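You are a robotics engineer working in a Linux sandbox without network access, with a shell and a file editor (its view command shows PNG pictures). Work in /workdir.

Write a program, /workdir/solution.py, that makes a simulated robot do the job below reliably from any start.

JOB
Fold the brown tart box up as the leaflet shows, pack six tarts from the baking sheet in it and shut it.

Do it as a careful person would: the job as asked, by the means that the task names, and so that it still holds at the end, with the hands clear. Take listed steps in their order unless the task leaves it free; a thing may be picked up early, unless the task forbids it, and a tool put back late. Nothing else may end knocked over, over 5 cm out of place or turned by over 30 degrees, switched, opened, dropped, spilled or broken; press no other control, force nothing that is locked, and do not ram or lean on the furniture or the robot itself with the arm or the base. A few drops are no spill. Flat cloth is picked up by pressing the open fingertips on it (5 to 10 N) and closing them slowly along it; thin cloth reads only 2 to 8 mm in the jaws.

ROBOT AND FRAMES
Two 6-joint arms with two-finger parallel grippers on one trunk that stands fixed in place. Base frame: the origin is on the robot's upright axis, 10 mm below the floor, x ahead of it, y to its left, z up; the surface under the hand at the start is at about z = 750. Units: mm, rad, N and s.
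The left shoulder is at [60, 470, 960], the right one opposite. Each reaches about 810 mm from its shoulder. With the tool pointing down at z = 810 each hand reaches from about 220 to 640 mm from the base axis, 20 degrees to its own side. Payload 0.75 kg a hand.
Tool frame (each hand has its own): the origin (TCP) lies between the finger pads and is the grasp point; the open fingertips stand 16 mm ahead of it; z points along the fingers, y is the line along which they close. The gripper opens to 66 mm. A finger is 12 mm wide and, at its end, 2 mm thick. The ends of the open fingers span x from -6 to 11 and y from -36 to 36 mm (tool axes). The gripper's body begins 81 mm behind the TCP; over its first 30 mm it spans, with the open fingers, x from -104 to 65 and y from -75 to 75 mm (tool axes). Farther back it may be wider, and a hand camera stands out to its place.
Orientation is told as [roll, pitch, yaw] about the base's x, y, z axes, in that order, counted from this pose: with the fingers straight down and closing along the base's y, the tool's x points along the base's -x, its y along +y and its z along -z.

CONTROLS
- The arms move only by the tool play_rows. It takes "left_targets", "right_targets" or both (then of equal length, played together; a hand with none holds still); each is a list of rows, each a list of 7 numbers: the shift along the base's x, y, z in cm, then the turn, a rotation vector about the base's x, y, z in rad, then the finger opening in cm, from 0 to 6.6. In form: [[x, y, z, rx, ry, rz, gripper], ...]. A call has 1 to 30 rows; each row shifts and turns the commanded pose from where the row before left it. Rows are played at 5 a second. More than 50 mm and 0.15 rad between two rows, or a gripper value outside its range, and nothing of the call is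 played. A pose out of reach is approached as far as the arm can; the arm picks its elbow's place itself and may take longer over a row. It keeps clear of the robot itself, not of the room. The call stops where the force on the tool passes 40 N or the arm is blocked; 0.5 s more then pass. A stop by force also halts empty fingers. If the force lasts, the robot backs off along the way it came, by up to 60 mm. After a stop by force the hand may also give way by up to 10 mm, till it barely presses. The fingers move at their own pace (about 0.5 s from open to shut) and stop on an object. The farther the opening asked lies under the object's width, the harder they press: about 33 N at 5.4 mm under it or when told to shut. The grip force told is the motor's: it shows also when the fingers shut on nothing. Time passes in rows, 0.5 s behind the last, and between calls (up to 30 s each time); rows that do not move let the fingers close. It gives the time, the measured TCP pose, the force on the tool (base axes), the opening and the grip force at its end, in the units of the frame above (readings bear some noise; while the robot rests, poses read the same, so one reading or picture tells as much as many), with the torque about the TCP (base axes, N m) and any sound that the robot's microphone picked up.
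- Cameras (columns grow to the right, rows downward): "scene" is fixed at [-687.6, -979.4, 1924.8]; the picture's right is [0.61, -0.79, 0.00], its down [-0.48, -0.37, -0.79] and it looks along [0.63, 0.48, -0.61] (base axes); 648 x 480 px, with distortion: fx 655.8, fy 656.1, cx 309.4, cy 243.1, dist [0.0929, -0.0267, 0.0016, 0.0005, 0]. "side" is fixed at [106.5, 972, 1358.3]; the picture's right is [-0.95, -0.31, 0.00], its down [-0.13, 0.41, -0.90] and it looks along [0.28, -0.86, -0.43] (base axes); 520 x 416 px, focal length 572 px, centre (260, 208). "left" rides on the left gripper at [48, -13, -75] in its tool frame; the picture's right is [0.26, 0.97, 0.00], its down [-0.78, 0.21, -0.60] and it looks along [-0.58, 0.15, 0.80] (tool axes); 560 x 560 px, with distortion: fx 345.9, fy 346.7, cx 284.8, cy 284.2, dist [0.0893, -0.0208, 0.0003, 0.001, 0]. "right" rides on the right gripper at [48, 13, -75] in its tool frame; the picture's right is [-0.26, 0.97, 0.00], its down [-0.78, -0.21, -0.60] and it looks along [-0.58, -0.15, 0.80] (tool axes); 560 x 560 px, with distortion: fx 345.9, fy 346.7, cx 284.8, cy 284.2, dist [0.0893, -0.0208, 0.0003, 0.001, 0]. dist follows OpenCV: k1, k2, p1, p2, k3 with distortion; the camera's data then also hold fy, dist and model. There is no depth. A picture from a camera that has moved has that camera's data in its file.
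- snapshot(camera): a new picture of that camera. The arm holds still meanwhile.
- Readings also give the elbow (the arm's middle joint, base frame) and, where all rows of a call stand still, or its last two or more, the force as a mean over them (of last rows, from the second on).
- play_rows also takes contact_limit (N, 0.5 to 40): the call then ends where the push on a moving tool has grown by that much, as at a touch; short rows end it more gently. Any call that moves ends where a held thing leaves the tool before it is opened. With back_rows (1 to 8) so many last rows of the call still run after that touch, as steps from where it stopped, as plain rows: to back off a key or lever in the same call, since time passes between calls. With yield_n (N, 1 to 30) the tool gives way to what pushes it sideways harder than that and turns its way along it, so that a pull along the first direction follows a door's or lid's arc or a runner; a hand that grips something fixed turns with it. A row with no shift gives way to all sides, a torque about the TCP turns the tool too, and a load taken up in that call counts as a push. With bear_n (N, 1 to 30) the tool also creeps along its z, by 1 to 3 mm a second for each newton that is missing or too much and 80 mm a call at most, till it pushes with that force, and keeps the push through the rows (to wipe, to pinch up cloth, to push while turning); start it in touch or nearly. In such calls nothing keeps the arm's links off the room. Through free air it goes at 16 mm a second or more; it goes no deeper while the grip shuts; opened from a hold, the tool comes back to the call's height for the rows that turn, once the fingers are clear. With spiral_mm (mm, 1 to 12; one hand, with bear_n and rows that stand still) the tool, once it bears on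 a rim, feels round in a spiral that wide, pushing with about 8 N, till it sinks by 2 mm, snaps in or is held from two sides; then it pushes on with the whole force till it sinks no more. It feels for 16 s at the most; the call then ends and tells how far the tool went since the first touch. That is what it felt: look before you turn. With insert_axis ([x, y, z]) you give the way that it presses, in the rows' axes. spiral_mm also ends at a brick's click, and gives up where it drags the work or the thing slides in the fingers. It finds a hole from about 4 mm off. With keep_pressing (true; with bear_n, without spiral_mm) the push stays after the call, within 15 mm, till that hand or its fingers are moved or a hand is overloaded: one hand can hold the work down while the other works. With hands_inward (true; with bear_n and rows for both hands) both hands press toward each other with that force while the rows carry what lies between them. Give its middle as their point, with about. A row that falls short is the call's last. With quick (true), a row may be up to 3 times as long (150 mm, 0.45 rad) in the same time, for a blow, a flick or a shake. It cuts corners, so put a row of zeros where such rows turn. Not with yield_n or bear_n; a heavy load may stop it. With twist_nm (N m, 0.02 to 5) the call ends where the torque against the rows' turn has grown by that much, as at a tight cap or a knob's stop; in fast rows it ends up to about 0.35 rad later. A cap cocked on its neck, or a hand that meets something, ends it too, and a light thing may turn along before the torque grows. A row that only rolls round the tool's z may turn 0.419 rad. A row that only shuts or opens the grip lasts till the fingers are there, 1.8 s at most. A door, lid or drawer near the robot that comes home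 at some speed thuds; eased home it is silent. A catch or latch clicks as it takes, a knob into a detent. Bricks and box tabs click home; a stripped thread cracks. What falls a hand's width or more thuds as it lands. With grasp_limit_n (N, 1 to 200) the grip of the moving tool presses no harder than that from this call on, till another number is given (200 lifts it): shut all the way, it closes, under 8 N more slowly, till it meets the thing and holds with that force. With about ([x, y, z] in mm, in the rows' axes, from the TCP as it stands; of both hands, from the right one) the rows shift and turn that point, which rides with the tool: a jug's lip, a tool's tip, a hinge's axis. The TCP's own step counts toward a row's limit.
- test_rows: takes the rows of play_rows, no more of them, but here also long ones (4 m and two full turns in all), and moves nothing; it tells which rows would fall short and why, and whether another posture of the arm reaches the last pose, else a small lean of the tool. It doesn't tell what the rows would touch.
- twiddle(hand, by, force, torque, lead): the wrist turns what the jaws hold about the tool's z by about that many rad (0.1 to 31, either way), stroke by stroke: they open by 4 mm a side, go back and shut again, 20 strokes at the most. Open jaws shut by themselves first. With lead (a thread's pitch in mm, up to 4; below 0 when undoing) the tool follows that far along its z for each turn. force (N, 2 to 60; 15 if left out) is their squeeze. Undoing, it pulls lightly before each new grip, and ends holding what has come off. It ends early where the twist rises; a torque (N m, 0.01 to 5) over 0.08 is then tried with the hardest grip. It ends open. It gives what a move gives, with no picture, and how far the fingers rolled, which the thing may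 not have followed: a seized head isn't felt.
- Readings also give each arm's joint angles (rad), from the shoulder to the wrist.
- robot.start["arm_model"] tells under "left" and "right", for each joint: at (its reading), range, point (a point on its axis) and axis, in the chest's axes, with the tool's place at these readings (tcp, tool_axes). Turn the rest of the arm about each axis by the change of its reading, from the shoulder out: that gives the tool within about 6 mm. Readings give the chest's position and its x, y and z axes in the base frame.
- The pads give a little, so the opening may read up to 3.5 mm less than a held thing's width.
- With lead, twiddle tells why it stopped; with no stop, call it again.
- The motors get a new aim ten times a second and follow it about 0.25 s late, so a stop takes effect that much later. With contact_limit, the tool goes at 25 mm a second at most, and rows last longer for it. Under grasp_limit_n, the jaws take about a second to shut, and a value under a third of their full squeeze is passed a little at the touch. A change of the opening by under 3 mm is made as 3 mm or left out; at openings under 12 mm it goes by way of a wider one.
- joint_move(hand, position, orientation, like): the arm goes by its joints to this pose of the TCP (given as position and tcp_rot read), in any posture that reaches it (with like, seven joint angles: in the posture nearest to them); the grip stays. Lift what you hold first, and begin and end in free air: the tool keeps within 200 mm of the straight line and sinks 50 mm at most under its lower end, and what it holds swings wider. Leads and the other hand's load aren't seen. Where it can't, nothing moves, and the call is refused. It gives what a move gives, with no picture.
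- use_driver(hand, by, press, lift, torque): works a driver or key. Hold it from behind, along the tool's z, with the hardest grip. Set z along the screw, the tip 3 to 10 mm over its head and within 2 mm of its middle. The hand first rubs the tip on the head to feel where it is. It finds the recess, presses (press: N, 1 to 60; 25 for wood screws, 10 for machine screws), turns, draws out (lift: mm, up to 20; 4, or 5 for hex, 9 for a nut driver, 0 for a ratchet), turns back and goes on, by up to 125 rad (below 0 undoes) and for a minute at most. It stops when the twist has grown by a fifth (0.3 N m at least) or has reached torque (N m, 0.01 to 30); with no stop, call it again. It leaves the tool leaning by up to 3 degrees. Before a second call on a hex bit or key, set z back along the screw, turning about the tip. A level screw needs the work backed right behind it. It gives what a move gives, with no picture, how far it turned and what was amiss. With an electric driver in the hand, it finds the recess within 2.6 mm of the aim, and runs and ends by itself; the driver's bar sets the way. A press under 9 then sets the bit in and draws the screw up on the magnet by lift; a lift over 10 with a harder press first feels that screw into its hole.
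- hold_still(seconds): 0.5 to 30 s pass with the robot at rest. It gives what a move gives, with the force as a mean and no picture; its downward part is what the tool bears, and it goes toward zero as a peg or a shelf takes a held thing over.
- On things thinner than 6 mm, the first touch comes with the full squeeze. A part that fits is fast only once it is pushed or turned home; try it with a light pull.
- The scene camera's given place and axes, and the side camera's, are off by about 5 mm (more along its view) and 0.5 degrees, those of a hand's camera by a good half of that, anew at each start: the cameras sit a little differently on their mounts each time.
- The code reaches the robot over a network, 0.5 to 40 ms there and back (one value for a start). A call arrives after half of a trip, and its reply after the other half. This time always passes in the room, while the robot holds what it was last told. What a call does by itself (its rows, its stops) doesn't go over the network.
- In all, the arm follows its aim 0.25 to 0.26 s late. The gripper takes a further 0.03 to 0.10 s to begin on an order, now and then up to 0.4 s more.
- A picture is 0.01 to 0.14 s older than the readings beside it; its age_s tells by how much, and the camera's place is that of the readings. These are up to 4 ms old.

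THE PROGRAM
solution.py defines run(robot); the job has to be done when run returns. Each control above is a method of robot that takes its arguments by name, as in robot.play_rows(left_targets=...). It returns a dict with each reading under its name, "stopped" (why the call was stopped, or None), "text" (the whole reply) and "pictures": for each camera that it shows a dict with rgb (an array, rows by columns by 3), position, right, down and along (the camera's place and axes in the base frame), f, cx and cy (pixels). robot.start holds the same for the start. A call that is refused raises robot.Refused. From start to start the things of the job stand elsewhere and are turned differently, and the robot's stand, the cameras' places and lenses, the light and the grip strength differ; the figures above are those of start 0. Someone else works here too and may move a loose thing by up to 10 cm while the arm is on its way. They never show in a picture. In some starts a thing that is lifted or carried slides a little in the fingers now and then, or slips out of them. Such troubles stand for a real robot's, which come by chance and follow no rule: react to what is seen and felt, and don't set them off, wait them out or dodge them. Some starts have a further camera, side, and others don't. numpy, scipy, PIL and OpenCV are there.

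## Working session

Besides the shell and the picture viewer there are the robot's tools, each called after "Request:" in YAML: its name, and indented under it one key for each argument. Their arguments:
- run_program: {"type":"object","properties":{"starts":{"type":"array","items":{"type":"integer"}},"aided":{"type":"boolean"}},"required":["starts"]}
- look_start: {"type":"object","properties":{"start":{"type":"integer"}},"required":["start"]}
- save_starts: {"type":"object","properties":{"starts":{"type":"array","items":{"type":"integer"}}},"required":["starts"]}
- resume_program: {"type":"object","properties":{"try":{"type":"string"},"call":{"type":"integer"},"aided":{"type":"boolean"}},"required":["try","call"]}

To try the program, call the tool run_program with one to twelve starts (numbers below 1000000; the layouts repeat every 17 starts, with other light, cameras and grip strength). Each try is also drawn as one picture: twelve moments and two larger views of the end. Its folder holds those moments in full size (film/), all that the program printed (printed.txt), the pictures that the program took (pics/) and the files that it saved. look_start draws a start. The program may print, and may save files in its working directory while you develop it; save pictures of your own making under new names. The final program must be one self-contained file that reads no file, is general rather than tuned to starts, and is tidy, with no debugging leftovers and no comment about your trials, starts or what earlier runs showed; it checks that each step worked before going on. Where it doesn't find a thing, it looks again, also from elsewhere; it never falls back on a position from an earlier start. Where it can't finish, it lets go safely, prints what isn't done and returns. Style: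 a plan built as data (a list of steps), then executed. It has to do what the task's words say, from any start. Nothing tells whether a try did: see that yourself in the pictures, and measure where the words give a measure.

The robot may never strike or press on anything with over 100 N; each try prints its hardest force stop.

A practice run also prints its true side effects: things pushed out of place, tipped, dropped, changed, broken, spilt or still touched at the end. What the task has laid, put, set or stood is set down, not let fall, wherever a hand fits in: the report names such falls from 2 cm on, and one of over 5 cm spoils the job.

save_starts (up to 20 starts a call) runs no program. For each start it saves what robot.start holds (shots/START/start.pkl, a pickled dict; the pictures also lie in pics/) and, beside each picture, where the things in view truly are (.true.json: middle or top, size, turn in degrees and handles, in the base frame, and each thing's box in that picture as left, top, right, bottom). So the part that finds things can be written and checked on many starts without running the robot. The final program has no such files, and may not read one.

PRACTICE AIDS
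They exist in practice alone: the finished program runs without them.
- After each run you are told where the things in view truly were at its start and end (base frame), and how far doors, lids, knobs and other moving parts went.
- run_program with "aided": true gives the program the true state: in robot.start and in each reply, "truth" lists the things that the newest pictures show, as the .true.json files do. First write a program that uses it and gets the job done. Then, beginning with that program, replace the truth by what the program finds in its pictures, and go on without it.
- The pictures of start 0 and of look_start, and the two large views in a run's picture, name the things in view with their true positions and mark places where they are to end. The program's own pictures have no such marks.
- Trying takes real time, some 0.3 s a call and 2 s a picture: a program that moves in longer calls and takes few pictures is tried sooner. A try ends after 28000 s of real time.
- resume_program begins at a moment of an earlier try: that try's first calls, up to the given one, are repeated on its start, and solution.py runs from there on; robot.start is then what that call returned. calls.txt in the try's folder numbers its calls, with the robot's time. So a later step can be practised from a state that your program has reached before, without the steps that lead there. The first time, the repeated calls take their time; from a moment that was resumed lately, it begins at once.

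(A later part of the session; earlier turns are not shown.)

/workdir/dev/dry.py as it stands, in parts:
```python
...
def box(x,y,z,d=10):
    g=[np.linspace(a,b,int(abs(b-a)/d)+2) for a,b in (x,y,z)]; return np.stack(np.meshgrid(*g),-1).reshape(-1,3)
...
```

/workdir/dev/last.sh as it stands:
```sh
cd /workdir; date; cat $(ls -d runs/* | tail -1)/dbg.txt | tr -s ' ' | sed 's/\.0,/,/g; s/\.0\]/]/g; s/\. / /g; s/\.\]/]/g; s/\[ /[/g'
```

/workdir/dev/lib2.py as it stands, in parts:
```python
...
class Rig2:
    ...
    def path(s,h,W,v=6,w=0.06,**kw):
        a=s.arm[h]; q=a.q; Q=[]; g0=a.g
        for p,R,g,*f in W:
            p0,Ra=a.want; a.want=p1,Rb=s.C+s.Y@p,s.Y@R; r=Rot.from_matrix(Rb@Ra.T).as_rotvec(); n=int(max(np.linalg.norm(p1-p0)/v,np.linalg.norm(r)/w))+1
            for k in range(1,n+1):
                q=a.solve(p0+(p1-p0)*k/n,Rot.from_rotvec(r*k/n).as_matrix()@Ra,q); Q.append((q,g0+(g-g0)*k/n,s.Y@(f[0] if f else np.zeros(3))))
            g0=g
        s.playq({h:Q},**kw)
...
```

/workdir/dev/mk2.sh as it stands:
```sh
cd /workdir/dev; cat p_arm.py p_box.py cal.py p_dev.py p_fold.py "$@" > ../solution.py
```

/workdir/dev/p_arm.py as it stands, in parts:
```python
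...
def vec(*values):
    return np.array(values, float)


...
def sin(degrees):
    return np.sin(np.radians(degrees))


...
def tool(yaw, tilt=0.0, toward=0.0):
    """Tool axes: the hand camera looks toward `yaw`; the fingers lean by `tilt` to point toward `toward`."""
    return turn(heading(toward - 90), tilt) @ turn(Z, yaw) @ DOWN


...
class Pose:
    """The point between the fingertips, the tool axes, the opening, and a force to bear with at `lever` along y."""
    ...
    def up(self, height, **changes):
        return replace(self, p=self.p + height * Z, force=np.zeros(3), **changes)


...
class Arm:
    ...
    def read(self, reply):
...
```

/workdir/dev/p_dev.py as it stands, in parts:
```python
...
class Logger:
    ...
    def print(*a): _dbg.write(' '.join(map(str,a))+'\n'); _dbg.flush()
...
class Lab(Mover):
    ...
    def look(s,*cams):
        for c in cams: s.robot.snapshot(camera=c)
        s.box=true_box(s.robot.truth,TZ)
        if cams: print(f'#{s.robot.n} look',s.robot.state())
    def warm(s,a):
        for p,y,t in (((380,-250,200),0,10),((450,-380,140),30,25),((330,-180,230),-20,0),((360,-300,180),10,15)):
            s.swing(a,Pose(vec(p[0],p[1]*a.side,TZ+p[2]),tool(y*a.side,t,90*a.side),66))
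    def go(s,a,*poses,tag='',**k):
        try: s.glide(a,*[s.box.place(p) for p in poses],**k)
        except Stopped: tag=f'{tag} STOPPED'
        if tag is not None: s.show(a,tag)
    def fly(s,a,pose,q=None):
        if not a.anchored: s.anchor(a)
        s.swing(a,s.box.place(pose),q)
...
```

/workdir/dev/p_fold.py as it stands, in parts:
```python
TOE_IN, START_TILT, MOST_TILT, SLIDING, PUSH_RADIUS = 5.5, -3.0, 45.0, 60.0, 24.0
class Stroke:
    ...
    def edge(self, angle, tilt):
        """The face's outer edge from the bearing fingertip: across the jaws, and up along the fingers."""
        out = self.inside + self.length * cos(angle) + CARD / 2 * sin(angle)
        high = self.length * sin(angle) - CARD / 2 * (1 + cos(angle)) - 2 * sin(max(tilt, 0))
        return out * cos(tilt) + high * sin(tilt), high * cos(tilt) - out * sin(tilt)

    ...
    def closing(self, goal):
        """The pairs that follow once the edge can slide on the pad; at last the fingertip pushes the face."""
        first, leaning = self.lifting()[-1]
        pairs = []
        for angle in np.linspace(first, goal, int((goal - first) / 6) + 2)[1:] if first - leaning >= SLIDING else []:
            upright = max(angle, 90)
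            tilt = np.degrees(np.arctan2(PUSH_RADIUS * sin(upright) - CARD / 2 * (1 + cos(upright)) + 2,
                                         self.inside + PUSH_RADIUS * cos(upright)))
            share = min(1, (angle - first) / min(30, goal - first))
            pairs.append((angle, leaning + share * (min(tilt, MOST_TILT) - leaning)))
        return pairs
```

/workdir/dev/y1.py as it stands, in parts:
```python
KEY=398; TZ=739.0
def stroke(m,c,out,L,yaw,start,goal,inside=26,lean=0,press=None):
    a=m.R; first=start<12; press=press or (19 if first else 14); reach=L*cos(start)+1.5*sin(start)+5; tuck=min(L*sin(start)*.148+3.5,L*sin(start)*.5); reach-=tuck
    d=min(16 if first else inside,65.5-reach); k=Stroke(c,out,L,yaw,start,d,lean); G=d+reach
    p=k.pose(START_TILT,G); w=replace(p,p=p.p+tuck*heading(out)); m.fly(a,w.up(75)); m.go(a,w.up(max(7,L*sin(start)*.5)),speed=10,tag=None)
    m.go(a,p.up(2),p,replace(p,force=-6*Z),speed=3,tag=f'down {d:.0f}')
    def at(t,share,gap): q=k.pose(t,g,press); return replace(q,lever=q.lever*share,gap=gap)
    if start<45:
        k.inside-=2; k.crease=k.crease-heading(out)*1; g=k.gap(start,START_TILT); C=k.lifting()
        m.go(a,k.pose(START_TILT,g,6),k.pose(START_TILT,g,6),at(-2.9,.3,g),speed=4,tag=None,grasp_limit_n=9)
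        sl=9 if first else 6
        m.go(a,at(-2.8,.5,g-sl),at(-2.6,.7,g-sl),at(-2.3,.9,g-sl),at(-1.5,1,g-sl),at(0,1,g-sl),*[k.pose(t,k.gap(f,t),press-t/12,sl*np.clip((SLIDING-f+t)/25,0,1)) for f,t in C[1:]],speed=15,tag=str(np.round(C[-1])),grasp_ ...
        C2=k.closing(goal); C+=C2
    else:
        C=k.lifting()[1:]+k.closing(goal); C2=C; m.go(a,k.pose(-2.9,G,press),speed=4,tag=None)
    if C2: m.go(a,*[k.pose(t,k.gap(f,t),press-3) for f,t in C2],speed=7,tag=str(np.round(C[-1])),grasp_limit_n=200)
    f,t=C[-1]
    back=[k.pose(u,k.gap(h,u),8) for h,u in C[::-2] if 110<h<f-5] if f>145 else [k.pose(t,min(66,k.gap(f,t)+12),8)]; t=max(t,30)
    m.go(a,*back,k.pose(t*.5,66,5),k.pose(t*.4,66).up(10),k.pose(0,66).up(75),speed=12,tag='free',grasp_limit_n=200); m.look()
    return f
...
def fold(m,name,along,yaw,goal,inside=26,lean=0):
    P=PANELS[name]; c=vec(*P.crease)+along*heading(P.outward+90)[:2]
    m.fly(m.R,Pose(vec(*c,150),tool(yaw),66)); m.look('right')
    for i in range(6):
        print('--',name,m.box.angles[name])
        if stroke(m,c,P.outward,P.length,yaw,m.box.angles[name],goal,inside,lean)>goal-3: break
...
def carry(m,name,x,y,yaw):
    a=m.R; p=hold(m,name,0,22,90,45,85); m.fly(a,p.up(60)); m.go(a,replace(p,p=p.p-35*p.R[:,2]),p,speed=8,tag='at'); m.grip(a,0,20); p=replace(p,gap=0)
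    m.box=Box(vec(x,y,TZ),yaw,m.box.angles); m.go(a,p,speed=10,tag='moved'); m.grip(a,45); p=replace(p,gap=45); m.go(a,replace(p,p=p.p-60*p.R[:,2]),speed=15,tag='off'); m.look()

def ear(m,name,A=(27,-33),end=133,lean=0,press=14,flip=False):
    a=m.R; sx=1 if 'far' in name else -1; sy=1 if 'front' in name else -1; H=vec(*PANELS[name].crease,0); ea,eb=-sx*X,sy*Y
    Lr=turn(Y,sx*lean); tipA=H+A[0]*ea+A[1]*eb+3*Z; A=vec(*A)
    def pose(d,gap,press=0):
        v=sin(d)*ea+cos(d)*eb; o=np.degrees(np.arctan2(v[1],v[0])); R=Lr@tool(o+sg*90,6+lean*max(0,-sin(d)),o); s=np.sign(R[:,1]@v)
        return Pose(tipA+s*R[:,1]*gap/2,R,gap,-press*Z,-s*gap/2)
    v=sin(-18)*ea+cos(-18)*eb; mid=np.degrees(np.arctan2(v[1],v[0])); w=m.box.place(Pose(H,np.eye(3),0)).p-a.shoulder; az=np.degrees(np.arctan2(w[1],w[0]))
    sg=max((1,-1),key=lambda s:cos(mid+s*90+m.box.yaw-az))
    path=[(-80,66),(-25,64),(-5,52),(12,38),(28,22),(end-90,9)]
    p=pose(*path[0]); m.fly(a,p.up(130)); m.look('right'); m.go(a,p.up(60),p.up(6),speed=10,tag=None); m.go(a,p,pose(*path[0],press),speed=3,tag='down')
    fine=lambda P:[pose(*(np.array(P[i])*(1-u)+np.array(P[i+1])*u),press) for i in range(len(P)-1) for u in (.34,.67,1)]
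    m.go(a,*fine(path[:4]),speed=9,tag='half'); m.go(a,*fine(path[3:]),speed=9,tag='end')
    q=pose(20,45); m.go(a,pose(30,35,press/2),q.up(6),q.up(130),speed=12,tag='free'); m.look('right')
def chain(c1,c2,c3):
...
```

```bash
cd /workdir; ls runs | tail -8; cat runs/028_start5/dbg.txt | tr -s ' ' | cut -c1-200; ls runs/028_start5 runs/028_start5/pics; ls pics | head -30
```

```text
021_start5
022_start5
023_start5
024_start5
025_start5
026_start5
027_start5
028_start5
#12 look FS=66 FBE=62 FFE=59 c3=-1 FW=91 NFE=69 NBE=61 NS=58 flap=90 NW=79 box=(394.0, -189.0, 742.0, 0, 0)
#15 r hold [ 9.2 -46.7 6. ] e [-0.8 -1.7 0.5] F [-6. 0. 26.] g 6.9/8 0.2 box=(395.0, -189.0, 742.0, 0, 0)
#17 look c2=18
#18 l under [-69.9 147.7 27.4] e [0.1 0.9 0.2] F [-5. 7. 4.] g 65.9/66 0.1 
#19 l 50 [-66.5 103.3 90.9] e [ 1.2 2.2 -5.7] F [-0. 2. -4.] g 45.4/45 0.6 FS=62 c1=46 c3=7 c2=36
#20 l (65, 42, 13) [-57.3 72.2 101.5] e [8.2 1.7 1.7] F [-5. 10. 4.] g 45.1/45 0.5 FS=58 c1=71 NFE=79 c2=35
#21 l (78, 55, 14) [-54.8 46.3 97.8] e [8.7 0.4 6.1] F [-3. 12. 5.] g 44.7/45 0.0 c1=91 NFE=104 c2=34
#22 l (88, 70, 14) [-54.7 27.5 87.1] e [ 8.6 -2.4 10. ] F [-4. 12. 8.] g 44.5/45 0.1 c1=104 c3=9 NFE=131 NS=63 c2=40
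#23 l (92, 85, 14) [-54.5 20.6 78.1] e [ 8.8 -5. 14.2] F [-3. 10. 9.] g 44.3/45 0.1 c1=107 c3=11 NFE=146 NS=64 c2=51
#25 look 
#26 r off [ 10.7 -47. 135.7] e [ 0.7 -2. 0.1] F [-0. 0. -5.] g 7.1/8 0.0 c1=108 NFE=145 NS=62
#29 look FS=62 FFE=145
#30 r on [62.5 54.9 55. ] e [ 0.5 -1.2 3.9] F [-1. 0. 8.] g 60.1/60 0.1 FFE=151 c1=109 NFE=151 c2=57
#31 l away [-61.7 165.4 150.7] e [ 1.6 -0.2 -3.2] F [ 4. -9. -3.] g 65.9/66 0.1 FS=61 FFE=153 c1=110 c3=10 NFE=153 c2=59 box=(391.0, -181.0, 742.0, -4, 0)
#32 r (88, 90, 35) [69.7 65.1 49. ] e [ 7.7 -0.2 13.1] F [-11. -11. 16.] g 34.6/35 0.5 FS=57 FFE=154 c1=112 c3=9 NFE=154 c2=63 box=(399.0, -165.0, 742.0, -4, 0)
#33 r (89, 90, 50) [70.4 67. 48.7] e [ 8.4 -0.3 20.2] F [ -9. -11. 22.] g 29.2/29 0.2 FS=55 FFE=153 c1=114 c3=8 NFE=153 box=(400.0, -165.0, 742.0, -4, 0)
#34 r (90, 90, 65) [73. 72.1 48.3] e [11. 1.8 25.4] F [-14. -14. 24.] g 22.5/22 0.7 FS=52 c1=116 NFE=154 box=(402.0, -161.0, 742.0, -4, 0)
#35 r (90, 90, 78) [73.4 74.4 47.1] e [11.4 0.6 26.9] F [-14. -15. 28.] g 15.3/15 3.3 FS=50 FFE=155 c1=118 c3=7 NFE=156 c2=64
#36 r (90, 90, 90) [74.8 75.3 45.5] e [12.8 -1.9 26.3] F [-13. -15. 26.] g 8.8/8 6.6 FS=45 FFE=157 c1=121 c3=4 NFE=157 c2=66 box=(403.0, -160.0, 742.0, -4, 0)
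#37 r pinch [75.4 76.8 45.7] e [13.4 -0.4 26.5] F [ -9. -11. 26.] g 0.0/0 26.0 FS=42 FFE=155 c1=124 c3=1 NFE=155 c2=44 box=(404.0, -160.0, 742.0, -4, 0)
#39 look 
#40 r open [57.8 61.8 44.7] e [ 8.3 10. 25.5] F [-4. -4. 21.] g 40.1/40 0.1 FS=38 FFE=154 c1=128 NFE=154 box=(400.0, -169.0, 742.0, -4, 0)
#44 look FS=50 FFE=93 c1=72 NFE=93 NS=52 c2=36 box=(389.0, -212.0, 742.0, -5, 0)
runs/028_start5:
calls.txt
dbg.txt
film
film.png
log.pkl
pics
printed.txt
solution.py

runs/028_start5/pics:
344_right.json
344_right.png
350_left.json
350_left.png
357_left.json
357_left.png
358_right.json
358_right.png
361_right.json
361_right.png
362_left.json
362_left.png
372_left.json
372_left.png
373_right.json
373_right.png
376_left.json
376_left.png
377_right.json
377_right.png
378_scene.json
378_scene.png
a.jpg
b.jpg
e1.png
e2.png
m_left0.png
m_left1.png
m_right0.png
m_right1.png
m_scene0.png
m_scene1.png
m_side0.png
m_side1.png
```

View /workdir/start0/pics/000_scene.png

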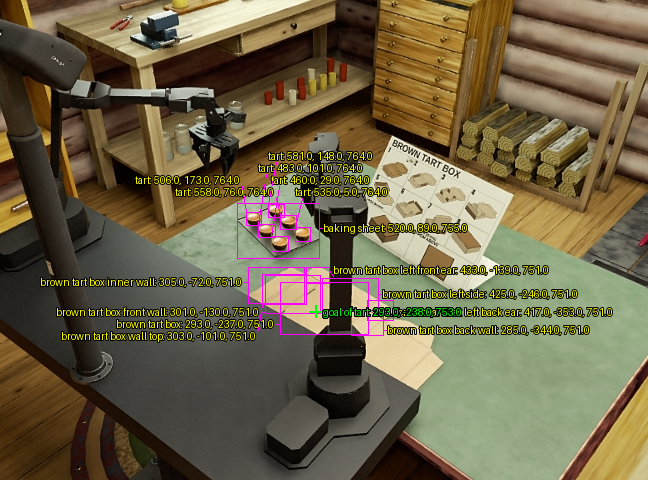

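```bash
cd /workdir; python3 dev/mont.py /tmp/m.png 3 480 runs/028_start5/pics/344_right.png runs/028_start5/pics/350_left.png runs/028_start5/pics/357_left.png runs/028_start5/pics/358_right.png runs/028_start5/pics/376_left.png runs/028_start5/pics/377_right.png; cat dev/mont.py; cat dev/cam.py
```

```text
#!/usr/bin/env python3
import sys,glob,os
from PIL import Image,ImageDraw
# mont.py out cols size [rot] files...
out,cols,size=sys.argv[1],int(sys.argv[2]),int(sys.argv[3])
fs=sys.argv[4:]
rot=False
if fs[0]=='rot': rot=True; fs=fs[1:]
rows=(len(fs)+cols-1)//cols
ims=[Image.open(f).convert('RGB') for f in fs]
ims=[i.resize((size,int(size*i.height/i.width)),Image.LANCZOS) for i in ims]
h=max(i.height for i in ims)
M=Image.new('RGB',(size*cols,h*rows))
for k,(f,i) in enumerate(zip(fs,ims)):
    if rot and ('left' in f or 'right' in f): i=i.rotate(180)
    d=ImageDraw.Draw(i); t=os.path.basename(f)[:-4]; d.rectangle([0,0,7*len(t),12],fill=(0,0,0)); d.text((2,0),t,fill=(255,255,0))
    M.paste(i,(size*(k%cols),h*(k//cols)))
M.save(out,quality=90)
import numpy as np, cv2, json, pickle, glob
from PIL import Image
def load(f):
    c=json.load(open(f[:-4]+'.json')); c['rgb']=np.array(Image.open(f).convert('RGB')); return c
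def proj(c,P):
    R=np.array([c['right'],c['down'],c['along']]); q=(np.asarray(P,float)-c['position'])@R.T
    z=np.maximum(q[...,2],1e-3); x=q[...,0]/z; y=q[...,1]/z
    k1,k2,p1,p2,k3=c.get('dist',[0]*5); r2=np.minimum(x*x+y*y,2.0); k=1+k1*r2+k2*r2**2+k3*r2**3
    return np.stack([c['f']*(x*k+2*p1*x*y+p2*(r2+2*x*x))+c['cx'],c.get('fy',c['f'])*(y*k+p1*(r2+2*y*y)+2*p2*x*y)+c['cy']],-1)
def truth(s):
    th={}
    for f in glob.glob(f'/workdir/shots/{s}/pics/*.true.json'):
        for t in json.load(open(f))['things']: th[(t['name'],tuple(t.get('centre',t.get('top'))))]=t
    return list(th.values())
def readlog(d):
    out=[]
    with open(f'/workdir/runs/{d}/log.pkl','rb') as f:
        while True:
            try: out.append(pickle.load(f))
            except Exception: break
    return out
def pic(p):
    return {**p,'rgb':cv2.imdecode(p['rgb'],1)}
```

View /tmp/m.png

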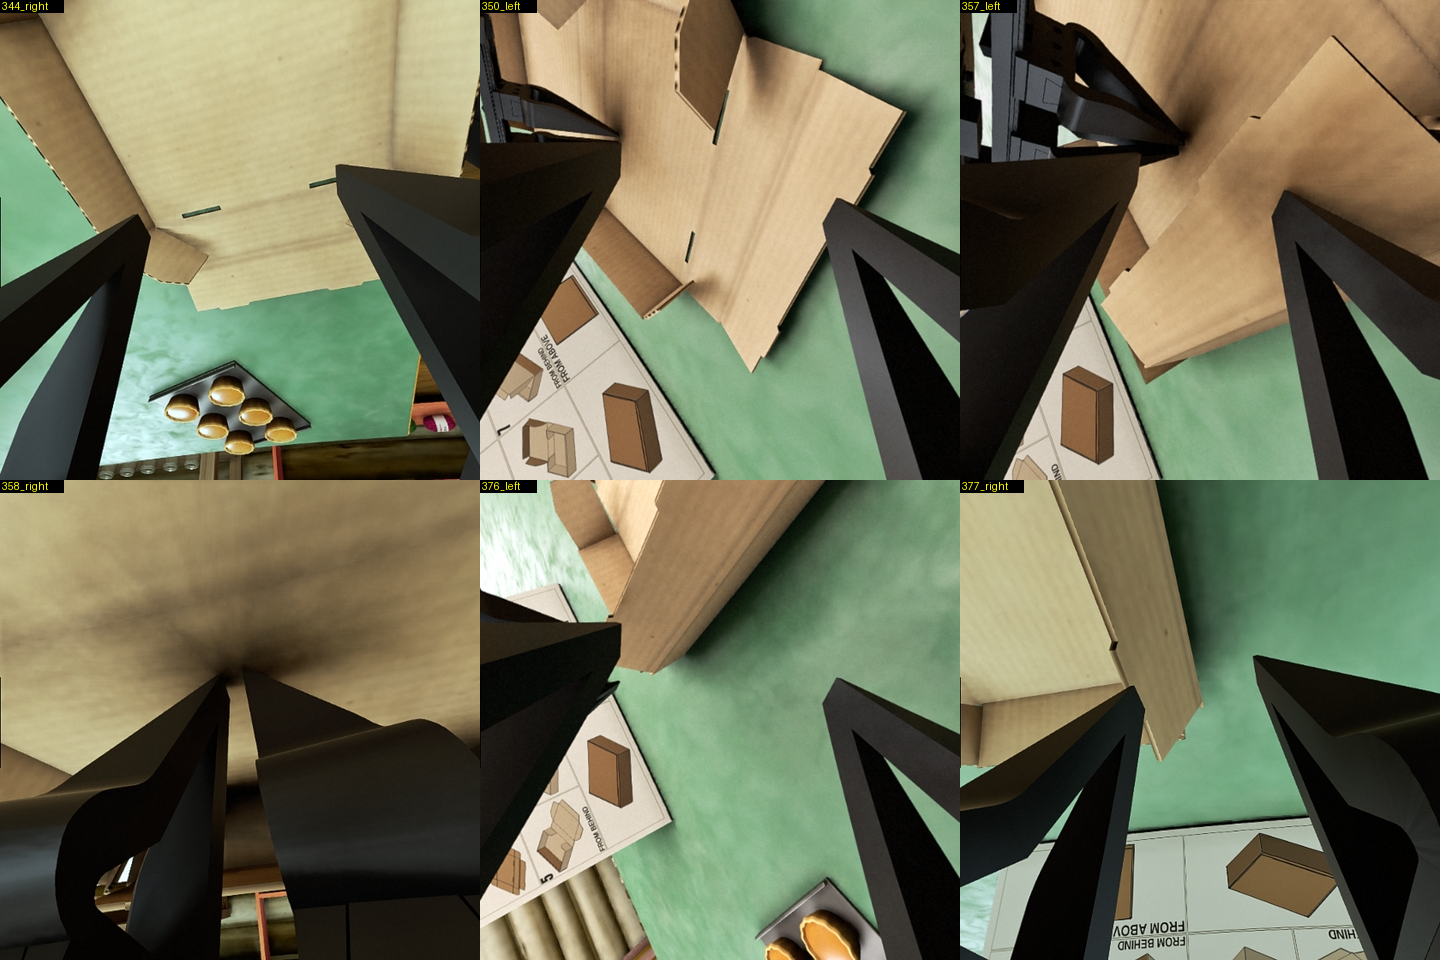

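```bash
cd /workdir
python3 - <<'E'
import re
s=open('dev/p_fold.py').read()
s=s.replace("""            pairs.append((angle, leaning + share * (min(tilt, MOST_TILT) - leaning)))
        return pairs
""","""            tilt = leaning + share * (min(tilt, MOST_TILT) - leaning)
            across, along = self.edge(angle, tilt)
            if across + along * sin(TOE_IN) < 2:
                break
            pairs.append((angle, tilt))
        return pairs
""")
open('dev/p_fold.py','w').write(s)
E
cat > dev/x7.py <<'E'
def run(robot):
    m=Lab(robot); m.warm(m.R)
    m.fly(m.R,Pose(vec(0,0,150),tool(90),66)); m.look('right')
    carry(m,'far side',405,-225,0)
    fold(m,'near side',0,90,178,57)
    fold(m,'far side',0,90,178,57)
    m.fly(m.R,Pose(vec(0,0,150),tool(90),66)); m.look('right','scene')
E
sh dev/mk2.sh y1.py x7.py; python3 dev/dry.py 5 023_start5; tail -2 runs/023_start5/calls.txt
```

```text
ok 93 calls 225 s
163 361.6 s snapshot
164 361.7 s snapshot
```

Request:
resume_program:
  try: "023_start5"
  call: 164
  aided: true

```text
start 5: the program ran to its end; ended at 462 s after 46 calls; force stops 1, the hardest at 50 N; side effects: none; picture: runs/029_start5/film.png
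truly, at the start (base frame, mm): brown tart box middle [398.0, -130.0, 742.0], turned -178.0 degrees; tart middle [463.0, 313.0, 754.0], turned 78.0 degrees; brown tart box inside top [398.0, -132.0, 743.0], turned -178.0 degrees; tart middle [568.0, 272.0, 754.0], turned 41.0 degrees; tart middle [594.0, 202.0, 754.0], turned -33.0 degrees; tart middle [543.0, 341.0, 754.0], turned 115.0 degrees; tart middle [515.0, 173.0, 754.0], turned -70.0 degrees; tart middle [489.0, 243.0, 754.0], turned 4.0 degrees; brown tart box front wall middle [395.0, -23.0, 742.0], turned to -0.0 degrees (shut 90.0, open 0.0); brown tart box wall top middle [394.0, 6.0, 742.0], turned to -0.0 degrees (shut 90.0, open 0.0); brown tart box inner wall middle [393.0, 34.0, 742.0], turned to -0.0 degrees (shut 90.0, open 0.0); brown tart box right front ear middle [263.0, -27.0, 742.0], turned to -0.0 degrees (shut 90.0, open 0.0); brown tart box right side middle [266.0, -134.0, 742.0], turned to 0.0 degrees (shut 90.0, open 0.0); baking sheet middle [529.0, 257.0, 745.0], turned 20.0 degrees; brown tart box left front ear middle [527.0, -19.0, 742.0], turned to -0.0 degrees (shut 90.0, open 0.0); brown tart box left side middle [530.0, -126.0, 742.0], turned to 0.0 degrees (shut 90.0, open 0.0)
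truly, at the end (base frame, mm): brown tart box middle [378.0, -228.0, 742.0], turned -178.0 degrees; tart middle [463.0, 313.0, 754.0], turned 78.0 degrees; brown tart box inside top [379.0, -230.0, 743.0], turned -178.0 degrees; tart middle [568.0, 272.0, 754.0], turned 41.0 degrees; tart middle [594.0, 202.0, 754.0], turned -33.0 degrees; tart middle [543.0, 341.0, 754.0], turned 115.0 degrees; tart middle [515.0, 173.0, 754.0], turned -70.0 degrees; tart middle [489.0, 243.0, 754.0], turned 4.0 degrees; brown tart box right side middle [267.0, -232.0, 767.0], turned to 78.5 degrees (shut 90.0, open 0.0); brown tart box left side middle [490.0, -224.0, 767.0], turned to 77.6 degrees (shut 90.0, open 0.0); brown tart box front wall middle [375.0, -121.0, 742.0], turned to 0.1 degrees (shut 90.0, open 0.0); brown tart box back wall middle [382.0, -336.0, 742.0], turned to -0.0 degrees (shut 90.0, open 0.0); brown tart box right front ear middle [263.0, -125.0, 767.0], turned to -0.9 degrees (shut 90.0, open 0.0); brown tart box right back ear middle [270.0, -339.0, 766.0], turned to -1.0 degrees (shut 90.0, open 0.0); brown tart box left front ear middle [487.0, -117.0, 766.0], turned to -1.0 degrees (shut 90.0, open 0.0); brown tart box left back ear middle [495.0, -331.0, 766.0], turned to -1.0 degrees (shut 90.0, open 0.0)
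truly, parts that move: brown tart box front wall turns from 90 (shut) to 0 (open) degrees: -0 at the start, -0 to 0.2 on the way, 0.1 at the end; brown tart box wall top turns from 90 (shut) to 0 (open) degrees: -0 at the start, -0 to -0 on the way, -0 at the end; brown tart box inner wall turns from 90 (shut) to 0 (open) degrees: -0 at the start, -0 to -0 on the way, -0 at the end; brown tart box right front ear turns from 90 (shut) to 0 (open) degrees: -0 at the start, -8.8 to 0.3 on the way, -0.9 at the end; brown tart box right side turns from 90 (shut) to 0 (open) degrees: 0 at the start, 0 to 141.7 on the way, 78.5 at the end; brown tart box left front ear turns from 90 (shut) to 0 (open) degrees: -0 at the start, -4.2 to -0 on the way, -1 at the end; brown tart box left side turns from 90 (shut) to 0 (open) degrees: 0 at the start, 0 to 138 on the way, 77.6 at the end; brown tart box left back ear turns from 90 (shut) to 0 (open) degrees: -0 at the start, -4.3 to -0 on the way, -1 at the end
```

```bash
cd /workdir; sh dev/last.sh
```

```text
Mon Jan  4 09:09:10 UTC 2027
#8 look FS=65 FW=68 NS=66 flap=67 NW=71 box=(362, -226, 742, -2, 0)
#10 r at [107.2 0.3 22.7] e [-1.1 0.3 -0.7] F [1 2 3] g 44.9/45 0.1 
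#12 r moved [107.6 -0.9 22.7] e [-0.7 -0.9 -0.7] F [-12 -6 2] g 2.1/0 19.9 FS=84 box=(404, -227, 742, 0, 0)
#14 r off [113.1 -0.9 81.1] e [-0.5 -0.9 -2 ] F [-0 1 -6] g 44.7/45 0.0 FS=65
#16 look NS=65
-- near side 65.4
#19 r down 48 [-86.8 1.8 2.2] e [4.1 1.8 1.2] F [-5 -5 12] g 65.7/66 0.1 box=(406, -227, 742, 0, 0)
#21 r [166 17] [-73 -2.6 11.8] e [-4.6 -2.6 5.3] F [-5 -2 30] g 23.7/21 9.5 NS=142 NBE=-9 NFE=-9 box=(409, -228, 742, 0, 0)
#22 r free [-91.5 -0.7 76.9] e [-0.4 -0.7 -0.8] F [6 5 -3] g 65.7/66 0.1 NS=76 NBE=0 NFE=0 box=(410, -228, 742, 0, 0)
-- near side 75.8
#25 r down 57 [-80.5 0.8 2 ] e [1.5 0.8 1 ] F [-7 -4 14] g 65.9/65 0.9 
#27 TEXT stopped in row 23 (right hand): the force on the tool passed its limit at 50 N (the readings are from after the stop); the commanded pose is now the m
#27 r [178 5] STOPPED [-64.8 1.4 17.3] e [0 0 0] F [-7 -4 10] g 17.0/17 11.3 NS=137 NBE=-6 NFE=-6 box=(426, -226, 742, 0, 0)
#28 r free [-81.7 -0.1 71.3] e [0.7 -0.1 -6.4] F [7 6 -2] g 65.5/66 0.1 NS=79 NBE=-1 NFE=-1 box=(426, -227, 742, 0, 0)
#31 look 
-- far side 64.8
#34 r down 48 [91.7 1.2 1.4] e [0.3 1.2 0.4] F [6 2 14] g 65.1/66 0.1 
#36 r [166 18] [73.7 0.2 12.4] e [5 0.2 5.9] F [-2 -4 15] g 21.8/21 3.5 FS=138 FFE=-4 FBE=-4 box=(418, -228, 742, 1, 0)
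#37 r free [92.5 0.6 77.7] e [0.8 0.6 0 ] F [-12 -5 -0] g 65.7/66 0.1 FS=76 FFE=-1 FBE=-1 box=(413, -228, 742, 1, 0)
-- far side 76.0
#40 r down 57 [81.7 0.8 1.6] e [-0.1 0.8 0.6] F [-1 -1 10] g 65.7/65 0.1 
#42 r [178 5] [67.7 -0.1 13.1] e [10.8 -0.1 9.6] F [-1 -3 18] g 16.0/15 6.6 FS=124 box=(389, -229, 742, 2, 0)
#43 r free [82.6 0 77.4] e [0.2 0 -0.3] F [-10 -5 0] g 65.9/66 0.1 FS=78 box=(378, -228, 742, 2, 0)
#46 look NS=78
```

```bash
cd /workdir
python3 - <<'E'
s=open('dev/y1.py').read()
s=s.replace("""    m.go(a,*fine(path[:4]),speed=9,tag='half'); m.go(a,*fine(path[3:]),speed=9,tag='end')
    q=pose(20,45); m.go(a,pose(30,35,press/2),q.up(6),q.up(130),speed=12,tag='free'); m.look('right')""","""    m.go(a,*fine(path),speed=9,tag='end')
    q=pose(-8,58); m.go(a,pose(28,26,press),pose(12,44,press),pose(-8,58,5),q.up(6),q.up(130),speed=14,tag='free'); m.look('right')""")
s+='''
def fold2(m,goal,inside):
    m.fly(m.R,Pose(vec(0,110,150),tool(0),66)); m.look('right')
    for i in range(7):
        A=m.box.angles; t=A['wall top']+A['inner wall']*.88; print('-- c2',t)
        if stroke(m,vec(0,132.7),90,54.1,0,t,goal,inside)>goal-3: break
'''
open('dev/y1.py','w').write(s)
E
cat > dev/x8.py <<'E'
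def run(robot):
    m=Lab(robot); m.warm(m.R)
    m.fly(m.R,Pose(vec(0,0,150),tool(90),66)); m.look('right')
    carry(m,'far side',405,-215,0)
    for n in ('far front ear','near front ear','far back ear','near back ear'): print('--',n); ear(m,n)
    m.fly(m.R,Pose(vec(0,0,150),tool(90),66)); m.look('right')
    carry(m,'far side',390,-250,0)
    fold2(m,135,26)
    m.look('right','scene')
E
sh dev/mk2.sh y1.py x8.py; python3 dev/dry.py 5 029_start5; tail -1 runs/029_start5/calls.txt
```

```text
ok 100 calls 221 s
210 461.6 s snapshot
```

Request:
resume_program:
  try: "029_start5"
  call: 210
  aided: true

```text
start 5: the program ran to its end; ended at 701 s after 101 calls; force stops 1, the hardest at 50 N; side effects: none; picture: runs/030_start5/film.png
truly, at the start (base frame, mm): brown tart box middle [398.0, -130.0, 742.0], turned -178.0 degrees; tart middle [463.0, 313.0, 754.0], turned 78.0 degrees; brown tart box inside top [398.0, -132.0, 743.0], turned -178.0 degrees; tart middle [568.0, 272.0, 754.0], turned 41.0 degrees; tart middle [594.0, 202.0, 754.0], turned -33.0 degrees; tart middle [543.0, 341.0, 754.0], turned 115.0 degrees; tart middle [515.0, 173.0, 754.0], turned -70.0 degrees; tart middle [489.0, 243.0, 754.0], turned 4.0 degrees; brown tart box front wall middle [395.0, -23.0, 742.0], turned to -0.0 degrees (shut 90.0, open 0.0); brown tart box wall top middle [394.0, 6.0, 742.0], turned to -0.0 degrees (shut 90.0, open 0.0); brown tart box inner wall middle [393.0, 34.0, 742.0], turned to -0.0 degrees (shut 90.0, open 0.0); brown tart box right front ear middle [263.0, -27.0, 742.0], turned to -0.0 degrees (shut 90.0, open 0.0); brown tart box right side middle [266.0, -134.0, 742.0], turned to 0.0 degrees (shut 90.0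, open 0.0); baking sheet middle [529.0, 257.0, 745.0], turned 20.0 degrees; brown tart box left front ear middle [527.0, -19.0, 742.0], turned to -0.0 degrees (shut 90.0, open 0.0); brown tart box left side middle [530.0, -126.0, 742.0], turned to 0.0 degrees (shut 90.0, open 0.0)
truly, at the end (base frame, mm): brown tart box middle [414.0, -326.0, 742.0], turned -168.0 degrees; tart middle [463.0, 313.0, 754.0], turned 78.0 degrees; brown tart box inside top [415.0, -327.0, 743.0], turned -168.0 degrees; tart middle [568.0, 272.0, 754.0], turned 41.0 degrees; tart middle [594.0, 202.0, 754.0], turned -33.0 degrees; tart middle [543.0, 341.0, 754.0], turned 115.0 degrees; tart middle [515.0, 173.0, 754.0], turned -70.0 degrees; tart middle [489.0, 243.0, 754.0], turned 4.0 degrees; brown tart box inner wall middle [384.0, -180.0, 769.0], turned to 1.3 degrees (shut 90.0, open 0.0); brown tart box wall top middle [387.0, -194.0, 745.0], turned to 57.4 degrees (shut 90.0, open 0.0); brown tart box front wall middle [393.0, -221.0, 742.0], turned to -0.0 degrees (shut 90.0, open 0.0); brown tart box right front ear middle [310.0, -252.0, 772.0], turned to 59.1 degrees (shut 90.0, open 0.0); brown tart box left front ear middle [481.0, -217.0, 772.0], turned to 60.7 degrees (shut 90.0, open 0.0); brown tart box right side middle [305.0, -349.0, 767.0], turned to 77.3 degrees (shut 90.0, open 0.0); brown tart box left side middle [524.0, -303.0, 767.0], turned to 78.0 degrees (shut 90.0, open 0.0); brown tart box right back ear middle [348.0, -432.0, 772.0], turned to 63.6 degrees (shut 90.0, open 0.0)
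truly, parts that move: brown tart box front wall turns from 90 (shut) to 0 (open) degrees: -0 at the start, -0 to 0.2 on the way, -0 at the end; brown tart box wall top turns from 90 (shut) to 0 (open) degrees: -0 at the start, -0 to 115.1 on the way, 57.4 at the end; brown tart box inner wall turns from 90 (shut) to 0 (open) degrees: -0 at the start, -1.2 to 14.2 on the way, 1.3 at the end; brown tart box right front ear turns from 90 (shut) to 0 (open) degrees: -0 at the start, -8.8 to 116 on the way, 59.1 at the end; brown tart box right side turns from 90 (shut) to 0 (open) degrees: 0 at the start, 0 to 141.7 on the way, 77.3 at the end; brown tart box left front ear turns from 90 (shut) to 0 (open) degrees: -0 at the start, -4.2 to 121.7 on the way, 60.7 at the end; brown tart box left side turns from 90 (shut) to 0 (open) degrees: 0 at the start, 0 to 138 on the way, 78 at the end; brown tart box left back ear turns from 90 (shut) to 0 (open) degrees: -0 at the start, -4.3 to 127.9 on the way, 63.3 at the end
```

```bash
cd /workdir; sh dev/last.sh
```

```text
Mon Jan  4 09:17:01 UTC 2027
#8 look NS=78 FS=78 NFE=-1 NBE=-1 FFE=-1 FBE=-1 FW=68 flap=67 NW=71 box=(378, -228, 742, 2, 0)
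#10 r at [108.3 -0.9 23.7] e [0 -0.9 0.3] F [3 1 3] g 44.9/45 0.0 
#12 r moved [107.8 -0.5 23.8] e [-0.6 -0.5 0.4] F [-11 -7 2] g 2.1/0 20.5 FS=84 box=(404, -213, 743, 0, 1)
#14 r off [114 -0.4 81.3] e [0.5 -0.4 -1.8] F [1 2 -6] g 44.9/45 0.1 FS=78 box=(404, -213, 742, 0, 0)
-- far front ear
#16 look 
#18 r down [110.4 52.6 7 ] e [-1.4 1.7 0.5] F [-2 -1 19] g 65.9/66 0.1 
#20 r end [71.4 54.4 3.4] e [-4.9 5.9 -0 ] F [-11 -3 18] g 8.2/9 0.0 FS=76 FFE=122 c2=1 box=(402, -229, 742, 7, 0)
#21 r free [83.4 74.4 137 ] e [0 0.6 0.9] F [1 -1 -5] g 58.2/58 0.1 FS=74 FFE=61 box=(406, -233, 742, 6, 0)
#22 look 
-- near front ear
#24 look 
#26 r down [-113.5 50.6 6.5] e [-1.8 -0.3 0.1] F [1 -0 18] g 65.7/66 0.1 
#28 r end [-75.2 51.7 3.8] e [1.1 3.2 0.3] F [8 6 11] g 9.4/9 0.1 NS=80 NFE=116 FFE=60 c2=0 box=(381, -285, 742, -22, 0)
#29 r free [-83.5 74.7 136.1] e [-0.1 1 0.1] F [-1 -1 -5] g 58.6/58 0.1 NS=78 NFE=59 box=(380, -290, 742, -21, 0)
#30 look 
-- far back ear
#32 look FW=67
#34 r down [112.1 -51.7 6.3] e [0.3 -0.8 -0.2] F [3 3 19] g 65.9/66 0.1 
#36 r end [74.8 -54.8 3.1] e [-1.5 -6.3 -0.3] F [-9 -8 20] g 7.8/9 0.0 FS=80 FBE=128 box=(379, -292, 742, -22, 0)
#37 r free [84.4 -74.7 134.9] e [1 -0.9 -1.1] F [-1 -0 -6] g 57.8/58 0.0 FS=76 FBE=64 box=(381, -289, 742, -21, 0)
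#38 look 
-- near back ear
#40 look NW=72
#42 r down [-114 -51.8 6.5] e [-2.3 -0.9 0 ] F [-1 -1 18] g 65.3/66 0.0 
#44 r end [-74.9 -53.7 3.2] e [1.5 -5.2 -0.2] F [4 -1 23] g 7.3/9 0.0 NS=82 NBE=128 box=(382, -291, 742, -21, 0)
#45 r free [-82.6 -74.4 136.6] e [0.8 -0.6 0.6] F [0 -0 -5] g 58.4/58 0.2 NS=77 NBE=64 NW=71 box=(381, -285, 742, -21, 0)
#46 look 
#48 look 
#50 r at [107.5 -0.7 22.5] e [-0.9 -0.7 -0.9] F [3 1 3] g 44.9/45 0.1 
#52 r moved [107.1 0.9 24.3] e [-1.2 0.9 0.8] F [-10 -5 2] g 2.1/0 20.4 FS=84 box=(389, -248, 743, 0, 1)
#54 r off [113.6 0.7 83.7] e [0.1 0.7 0.6] F [1 0 -6] g 44.7/45 0.1 FS=78 box=(389, -248, 742, 0, 0)
#56 look 
-- c2 0.376
#59 r down 7 [-1.4 159.1 2.2] e [-1.4 0.2 1.2] F [2 2 14] g 65.1/66 0.1 
#61 r [48 41] [-3.5 148.3 21.1] e [-3.5 0.3 -1.1] F [3 8 17] g 53.5/46 6.1 c2=31 c3=14 box=(392, -253, 742, 2, 0)
#62 r free [-0.8 161.4 78.8] e [-0.8 1.2 1.1] F [-8 -8 -0] g 65.5/66 0.0 c2=10 c3=-1
-- c2 8.544
#65 r down 11 [-0.2 154.4 2.2] e [-0.2 -0.2 1.2] F [-5 -5 12] g 65.1/66 0.1 c2=9 box=(392, -254, 742, 2, 0)
#67 r [63 43] [-3.2 142.5 21.8] e [-3.2 -0.5 -1.2] F [4 9 17] g 52.7/46 5.9 c2=42 c3=13 box=(396, -262, 742, 4, 0)
#68 r free [-0.9 156.1 77.8] e [-0.9 0.2 0.1] F [-7 -7 1] g 65.7/66 0.0 c2=16 c3=-1 box=(396, -263, 742, 4, 0)
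-- c2 15.607999999999999
#71 r down 14 [-1 151.7 2 ] e [-1 -0.1 1 ] F [-1 -1 12] g 65.3/66 0.1 
#73 r [70 41] [-3.7 140.1 20.2] e [-3.7 -0.3 -1.3] F [3 5 14] g 49.6/48 7.2 c2=45 c3=14 box=(399, -275, 742, 6, 0)
#74 r free [-0.8 153.8 78.2] e [-0.8 0.8 0.5] F [-8 -7 1] g 65.5/66 0.0 c2=19 c3=-1 box=(399, -276, 742, 6, 0)
-- c2 18.084
#77 r down 15 [-0.7 150.8 2.1] e [-0.7 -0.1 1.1] F [-2 -0 10] g 65.1/66 0.2 c2=18
#79 r [78 45] [-4 137.9 21.4] e [-4 0.7 -0.9] F [4 6 14] g 47.7/45 5.1 c2=54 c3=13 box=(403, -288, 742, 8, 0)
#80 r free [-1.2 152.8 77.5] e [-1.2 0.7 -0.2] F [-8 -6 0] g 65.5/66 0.1 FBE=63 c2=22 c3=0 box=(403, -289, 742, 8, 0)
-- c2 22.212
#83 r down 16 [-1.3 148.5 2.1] e [-1.3 -0.5 1.1] F [-2 -1 12] g 65.5/66 0.0 box=(403, -290, 742, 8, 0)
#85 r [82 43] [-3.9 136.6 20.6] e [-3.9 1.3 -0.4] F [4 7 14] g 48.3/44 4.8 NFE=58 c2=61 c3=12 box=(406, -298, 742, 9, 0)
#86 r free [-0.9 150.6 77.2] e [-0.9 0.3 -0.5] F [-3 -3 -3] g 65.9/66 0.1 c2=27 c3=1 box=(407, -299, 742, 9, 0)
-- c2 27.628
#89 r down 19 [-1.7 145.4 2 ] e [-1.7 -0.9 1 ] F [-2 -2 12] g 65.9/66 0.1 c2=26 box=(407, -300, 742, 9, 0)
#91 r [94 45] [-4.9 131.9 19.6] e [-4.9 1.5 -0.1] F [6 6 12] g 43.3/42 4.9 c2=68 c3=11 box=(410, -314, 742, 11, 0)
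#92 r free [-0.6 147.3 78.1] e [-0.6 -0.3 0.4] F [-1 -1 -4] g 65.7/66 0.0 c2=33 c3=1 box=(410, -316, 742, 11, 0)
-- c2 33.392
#95 r down 22 [-1 142.7 2 ] e [-1 -0.3 1 ] F [3 3 13] g 65.5/66 0.0 c2=32 box=(410, -317, 742, 11, 0)
#97 r [105 44] [-3.6 124.4 16 ] e [-3.6 -0.2 -1 ] F [5 5 12] g 35.7/37 0.0 c2=92 c3=11 box=(412, -322, 742, 12, 0)
#98 r [135 45] [-6.8 117.2 8.3] e [-6.8 1.1 -0.7] F [-2 6 17] g 12.4/14 0.0 NFE=72 FFE=72 c2=115 box=(412, -324, 742, 12, 0)
#99 r free [0.1 144 79.3] e [0.1 -0.3 1.6] F [-0 -1 -5] g 65.5/66 0.0 NFE=59 FFE=61 c2=57 c3=1 box=(414, -326, 742, 12, 0)
#101 look 
```

```bash
cd /workdir
python3 - <<'E'
s=open('dev/y1.py').read()
s=s.replace("d=min(16 if first else inside,65.5-reach)","d=min(16 if first else 99,inside,65.5-reach)")
s+='''
def fold3(m,goal):
    m.fly(m.R,Pose(vec(0,110,150),tool(0),66)); m.look('right')
    for i in range(7):
        A=m.box.angles; t=A['wall top']*1.14+A['inner wall']; print('-- c3',t)
        if stroke(m,vec(0,139.4),90,47.4,0,t,goal,2 if t<22 else 26,press=20)>goal-3: break
'''
open('dev/y1.py','w').write(s)
E
cat > dev/x9.py <<'E'
def run(robot):
    m=Lab(robot); m.warm(m.R)
    fold3(m,150)
    m.look('right','scene')
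E
sh dev/mk2.sh y1.py x9.py; python3 dev/dry.py 5 030_start5 56; sed -n '265,268p' runs/030_start5/calls.txt
```

```text
ok 52 calls 112 s
265 595.7 s play_rows
266 595.7 s snapshot
267 597.1 s play_rows
268 599.0 s play_rows
```

Request:
resume_program:
  try: "030_start5"
  call: 266
  aided: true

```text
start 5: the program ran to its end; ended at 672 s after 35 calls; force stops 0; side effects: none; picture: runs/031_start5/film.png
truly, at the start (base frame, mm): brown tart box middle [398.0, -130.0, 742.0], turned -178.0 degrees; tart middle [463.0, 313.0, 754.0], turned 78.0 degrees; brown tart box inside top [398.0, -132.0, 743.0], turned -178.0 degrees; tart middle [568.0, 272.0, 754.0], turned 41.0 degrees; tart middle [594.0, 202.0, 754.0], turned -33.0 degrees; tart middle [543.0, 341.0, 754.0], turned 115.0 degrees; tart middle [515.0, 173.0, 754.0], turned -70.0 degrees; tart middle [489.0, 243.0, 754.0], turned 4.0 degrees; brown tart box front wall middle [395.0, -23.0, 742.0], turned to -0.0 degrees (shut 90.0, open 0.0); brown tart box wall top middle [394.0, 6.0, 742.0], turned to -0.0 degrees (shut 90.0, open 0.0); brown tart box inner wall middle [393.0, 34.0, 742.0], turned to -0.0 degrees (shut 90.0, open 0.0); brown tart box right front ear middle [263.0, -27.0, 742.0], turned to -0.0 degrees (shut 90.0, open 0.0); brown tart box right side middle [266.0, -134.0, 742.0], turned to 0.0 degrees (shut 90.0, open 0.0); baking sheet middle [529.0, 257.0, 745.0], turned 20.0 degrees; brown tart box left front ear middle [527.0, -19.0, 742.0], turned to -0.0 degrees (shut 90.0, open 0.0); brown tart box left side middle [530.0, -126.0, 742.0], turned to 0.0 degrees (shut 90.0, open 0.0)
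truly, at the end (base frame, mm): brown tart box middle [398.0, -267.0, 742.0], turned -175.0 degrees; tart middle [463.0, 313.0, 754.0], turned 78.0 degrees; brown tart box inside top [398.0, -269.0, 743.0], turned -175.0 degrees; tart middle [568.0, 272.0, 754.0], turned 41.0 degrees; tart middle [594.0, 202.0, 754.0], turned -33.0 degrees; tart middle [543.0, 341.0, 754.0], turned 115.0 degrees; tart middle [515.0, 173.0, 754.0], turned -70.0 degrees; tart middle [489.0, 243.0, 754.0], turned 4.0 degrees; brown tart box inner wall middle [386.0, -122.0, 766.0], turned to 74.9 degrees (shut 90.0, open 0.0); brown tart box wall top middle [387.0, -132.0, 742.0], turned to 1.4 degrees (shut 90.0, open 0.0); brown tart box front wall middle [389.0, -160.0, 742.0], turned to -0.0 degrees (shut 90.0, open 0.0); brown tart box left front ear middle [478.0, -168.0, 772.0], turned to 60.7 degrees (shut 90.0, open 0.0); brown tart box right front ear middle [303.0, -182.0, 772.0], turned to 59.1 degrees (shut 90.0, open 0.0); brown tart box left side middle [510.0, -258.0, 767.0], turned to 77.0 degrees (shut 90.0, open 0.0); brown tart box right side middle [286.0, -277.0, 767.0], turned to 77.1 degrees (shut 90.0, open 0.0); brown tart box right back ear middle [319.0, -365.0, 772.0], turned to 64.2 degrees (shut 90.0, open 0.0)
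truly, parts that move: brown tart box front wall turns from 90 (shut) to 0 (open) degrees: -0 at the start, -0.1 to 0.1 on the way, -0 at the end; brown tart box wall top turns from 90 (shut) to 0 (open) degrees: -0 at the start, -0.2 to 12 on the way, 1.4 at the end; brown tart box inner wall turns from 90 (shut) to 0 (open) degrees: -0 at the start, -0 to 143.1 on the way, 74.9 at the end; brown tart box right front ear turns from 90 (shut) to 0 (open) degrees: -0 at the start, -0.9 to 116 on the way, 59.1 at the end; brown tart box right side turns from 90 (shut) to 0 (open) degrees: 0 at the start, 0 to 88.4 on the way, 77.1 at the end; brown tart box left front ear turns from 90 (shut) to 0 (open) degrees: -0 at the start, -1 to 121.7 on the way, 60.7 at the end; brown tart box left side turns from 90 (shut) to 0 (open) degrees: 0 at the start, 0 to 84 on the way, 77 at the end; brown tart box back wall turns from 90 (shut) to 0 (open) degrees: -0 at the start, -0 to -0 on the way, -0 at the end
```

```bash
cd /workdir; sh dev/last.sh
```

```text
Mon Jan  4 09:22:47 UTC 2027
#8 look NFE=59 FFE=60 NS=77 FS=78 NBE=64 FBE=64 FW=67 flap=67 NW=72 box=(389, -248, 742, 0, 0)
-- c3 0.428
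#11 r down 2 [0.1 164.5 2 ] e [0.1 0.1 0.7] F [2 1 13] g 54.4/54 0.0 
#13 r [48 44] [-0.4 153.2 20.8] e [-0.4 -1.5 0.9] F [-0 4 24] g 48.3/36 7.0 c2=8 c3=39 box=(392, -250, 742, 1, 0)
#14 r free [0.1 171.7 78.2] e [0.1 0.3 0.5] F [-8 -8 -0] g 65.9/66 0.0 c2=0 c3=14 box=(392, -251, 742, 1, 0)
-- c3 14.286
#17 r down 2 [0.7 160.8 1.8] e [0.7 -0.6 0.4] F [3 4 12] g 48.3/48 0.9 box=(392, -252, 742, 1, 0)
#19 r [62 44] [0.8 152.6 20 ] e [0.8 -1 1.1] F [4 9 20] g 44.5/36 7.4 c2=7 c3=54 box=(394, -254, 742, 2, 0)
#20 r free [-0.4 171.4 77.7] e [-0.4 0 0 ] F [-8 -9 0] g 65.9/66 0.2 c2=0 c3=22 box=(394, -255, 742, 2, 0)
-- c3 22.171999999999997
#23 r down 22 [0.6 149.5 2.1] e [0.6 -0.4 1.1] F [-3 -3 12] g 65.5/66 0.0 box=(394, -256, 742, 2, 0)
#25 r [88 41] [-1.3 134.9 19.5] e [-1.3 -0.2 0.8] F [2 8 22] g 47.9/42 4.4 c2=8 c3=71 box=(396, -261, 742, 3, 0)
#26 r free [0.9 151.4 78.4] e [0.9 0.2 0.7] F [-8 -8 -0] g 65.5/66 0.1 c2=1 c3=33 box=(396, -262, 742, 4, 0)
-- c3 33.726000000000006
#29 r down 26 [0.8 145.1 2 ] e [0.8 -0.2 1 ] F [3 3 15] g 65.1/64 0.0 
#31 r [94 31] [-1.4 131 13.2] e [-1.4 -0.5 -0.8] F [5 7 17] g 38.6/40 0.1 c2=12 c3=81 box=(398, -266, 742, 5, 0)
#32 r [150 45] [-1 118.5 7.7] e [-1 0.1 -0.5] F [5 8 21] g 10.1/11 1.7 NFE=77 FFE=77 c2=8 c3=143 FS=77
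#33 r free [0 147.1 78.3] e [0 -0.3 0.6] F [-7 -7 1] g 65.9/66 0.0 NFE=59 FFE=61 c2=1 c3=75 box=(398, -267, 742, 5, 0)
#35 look 
```

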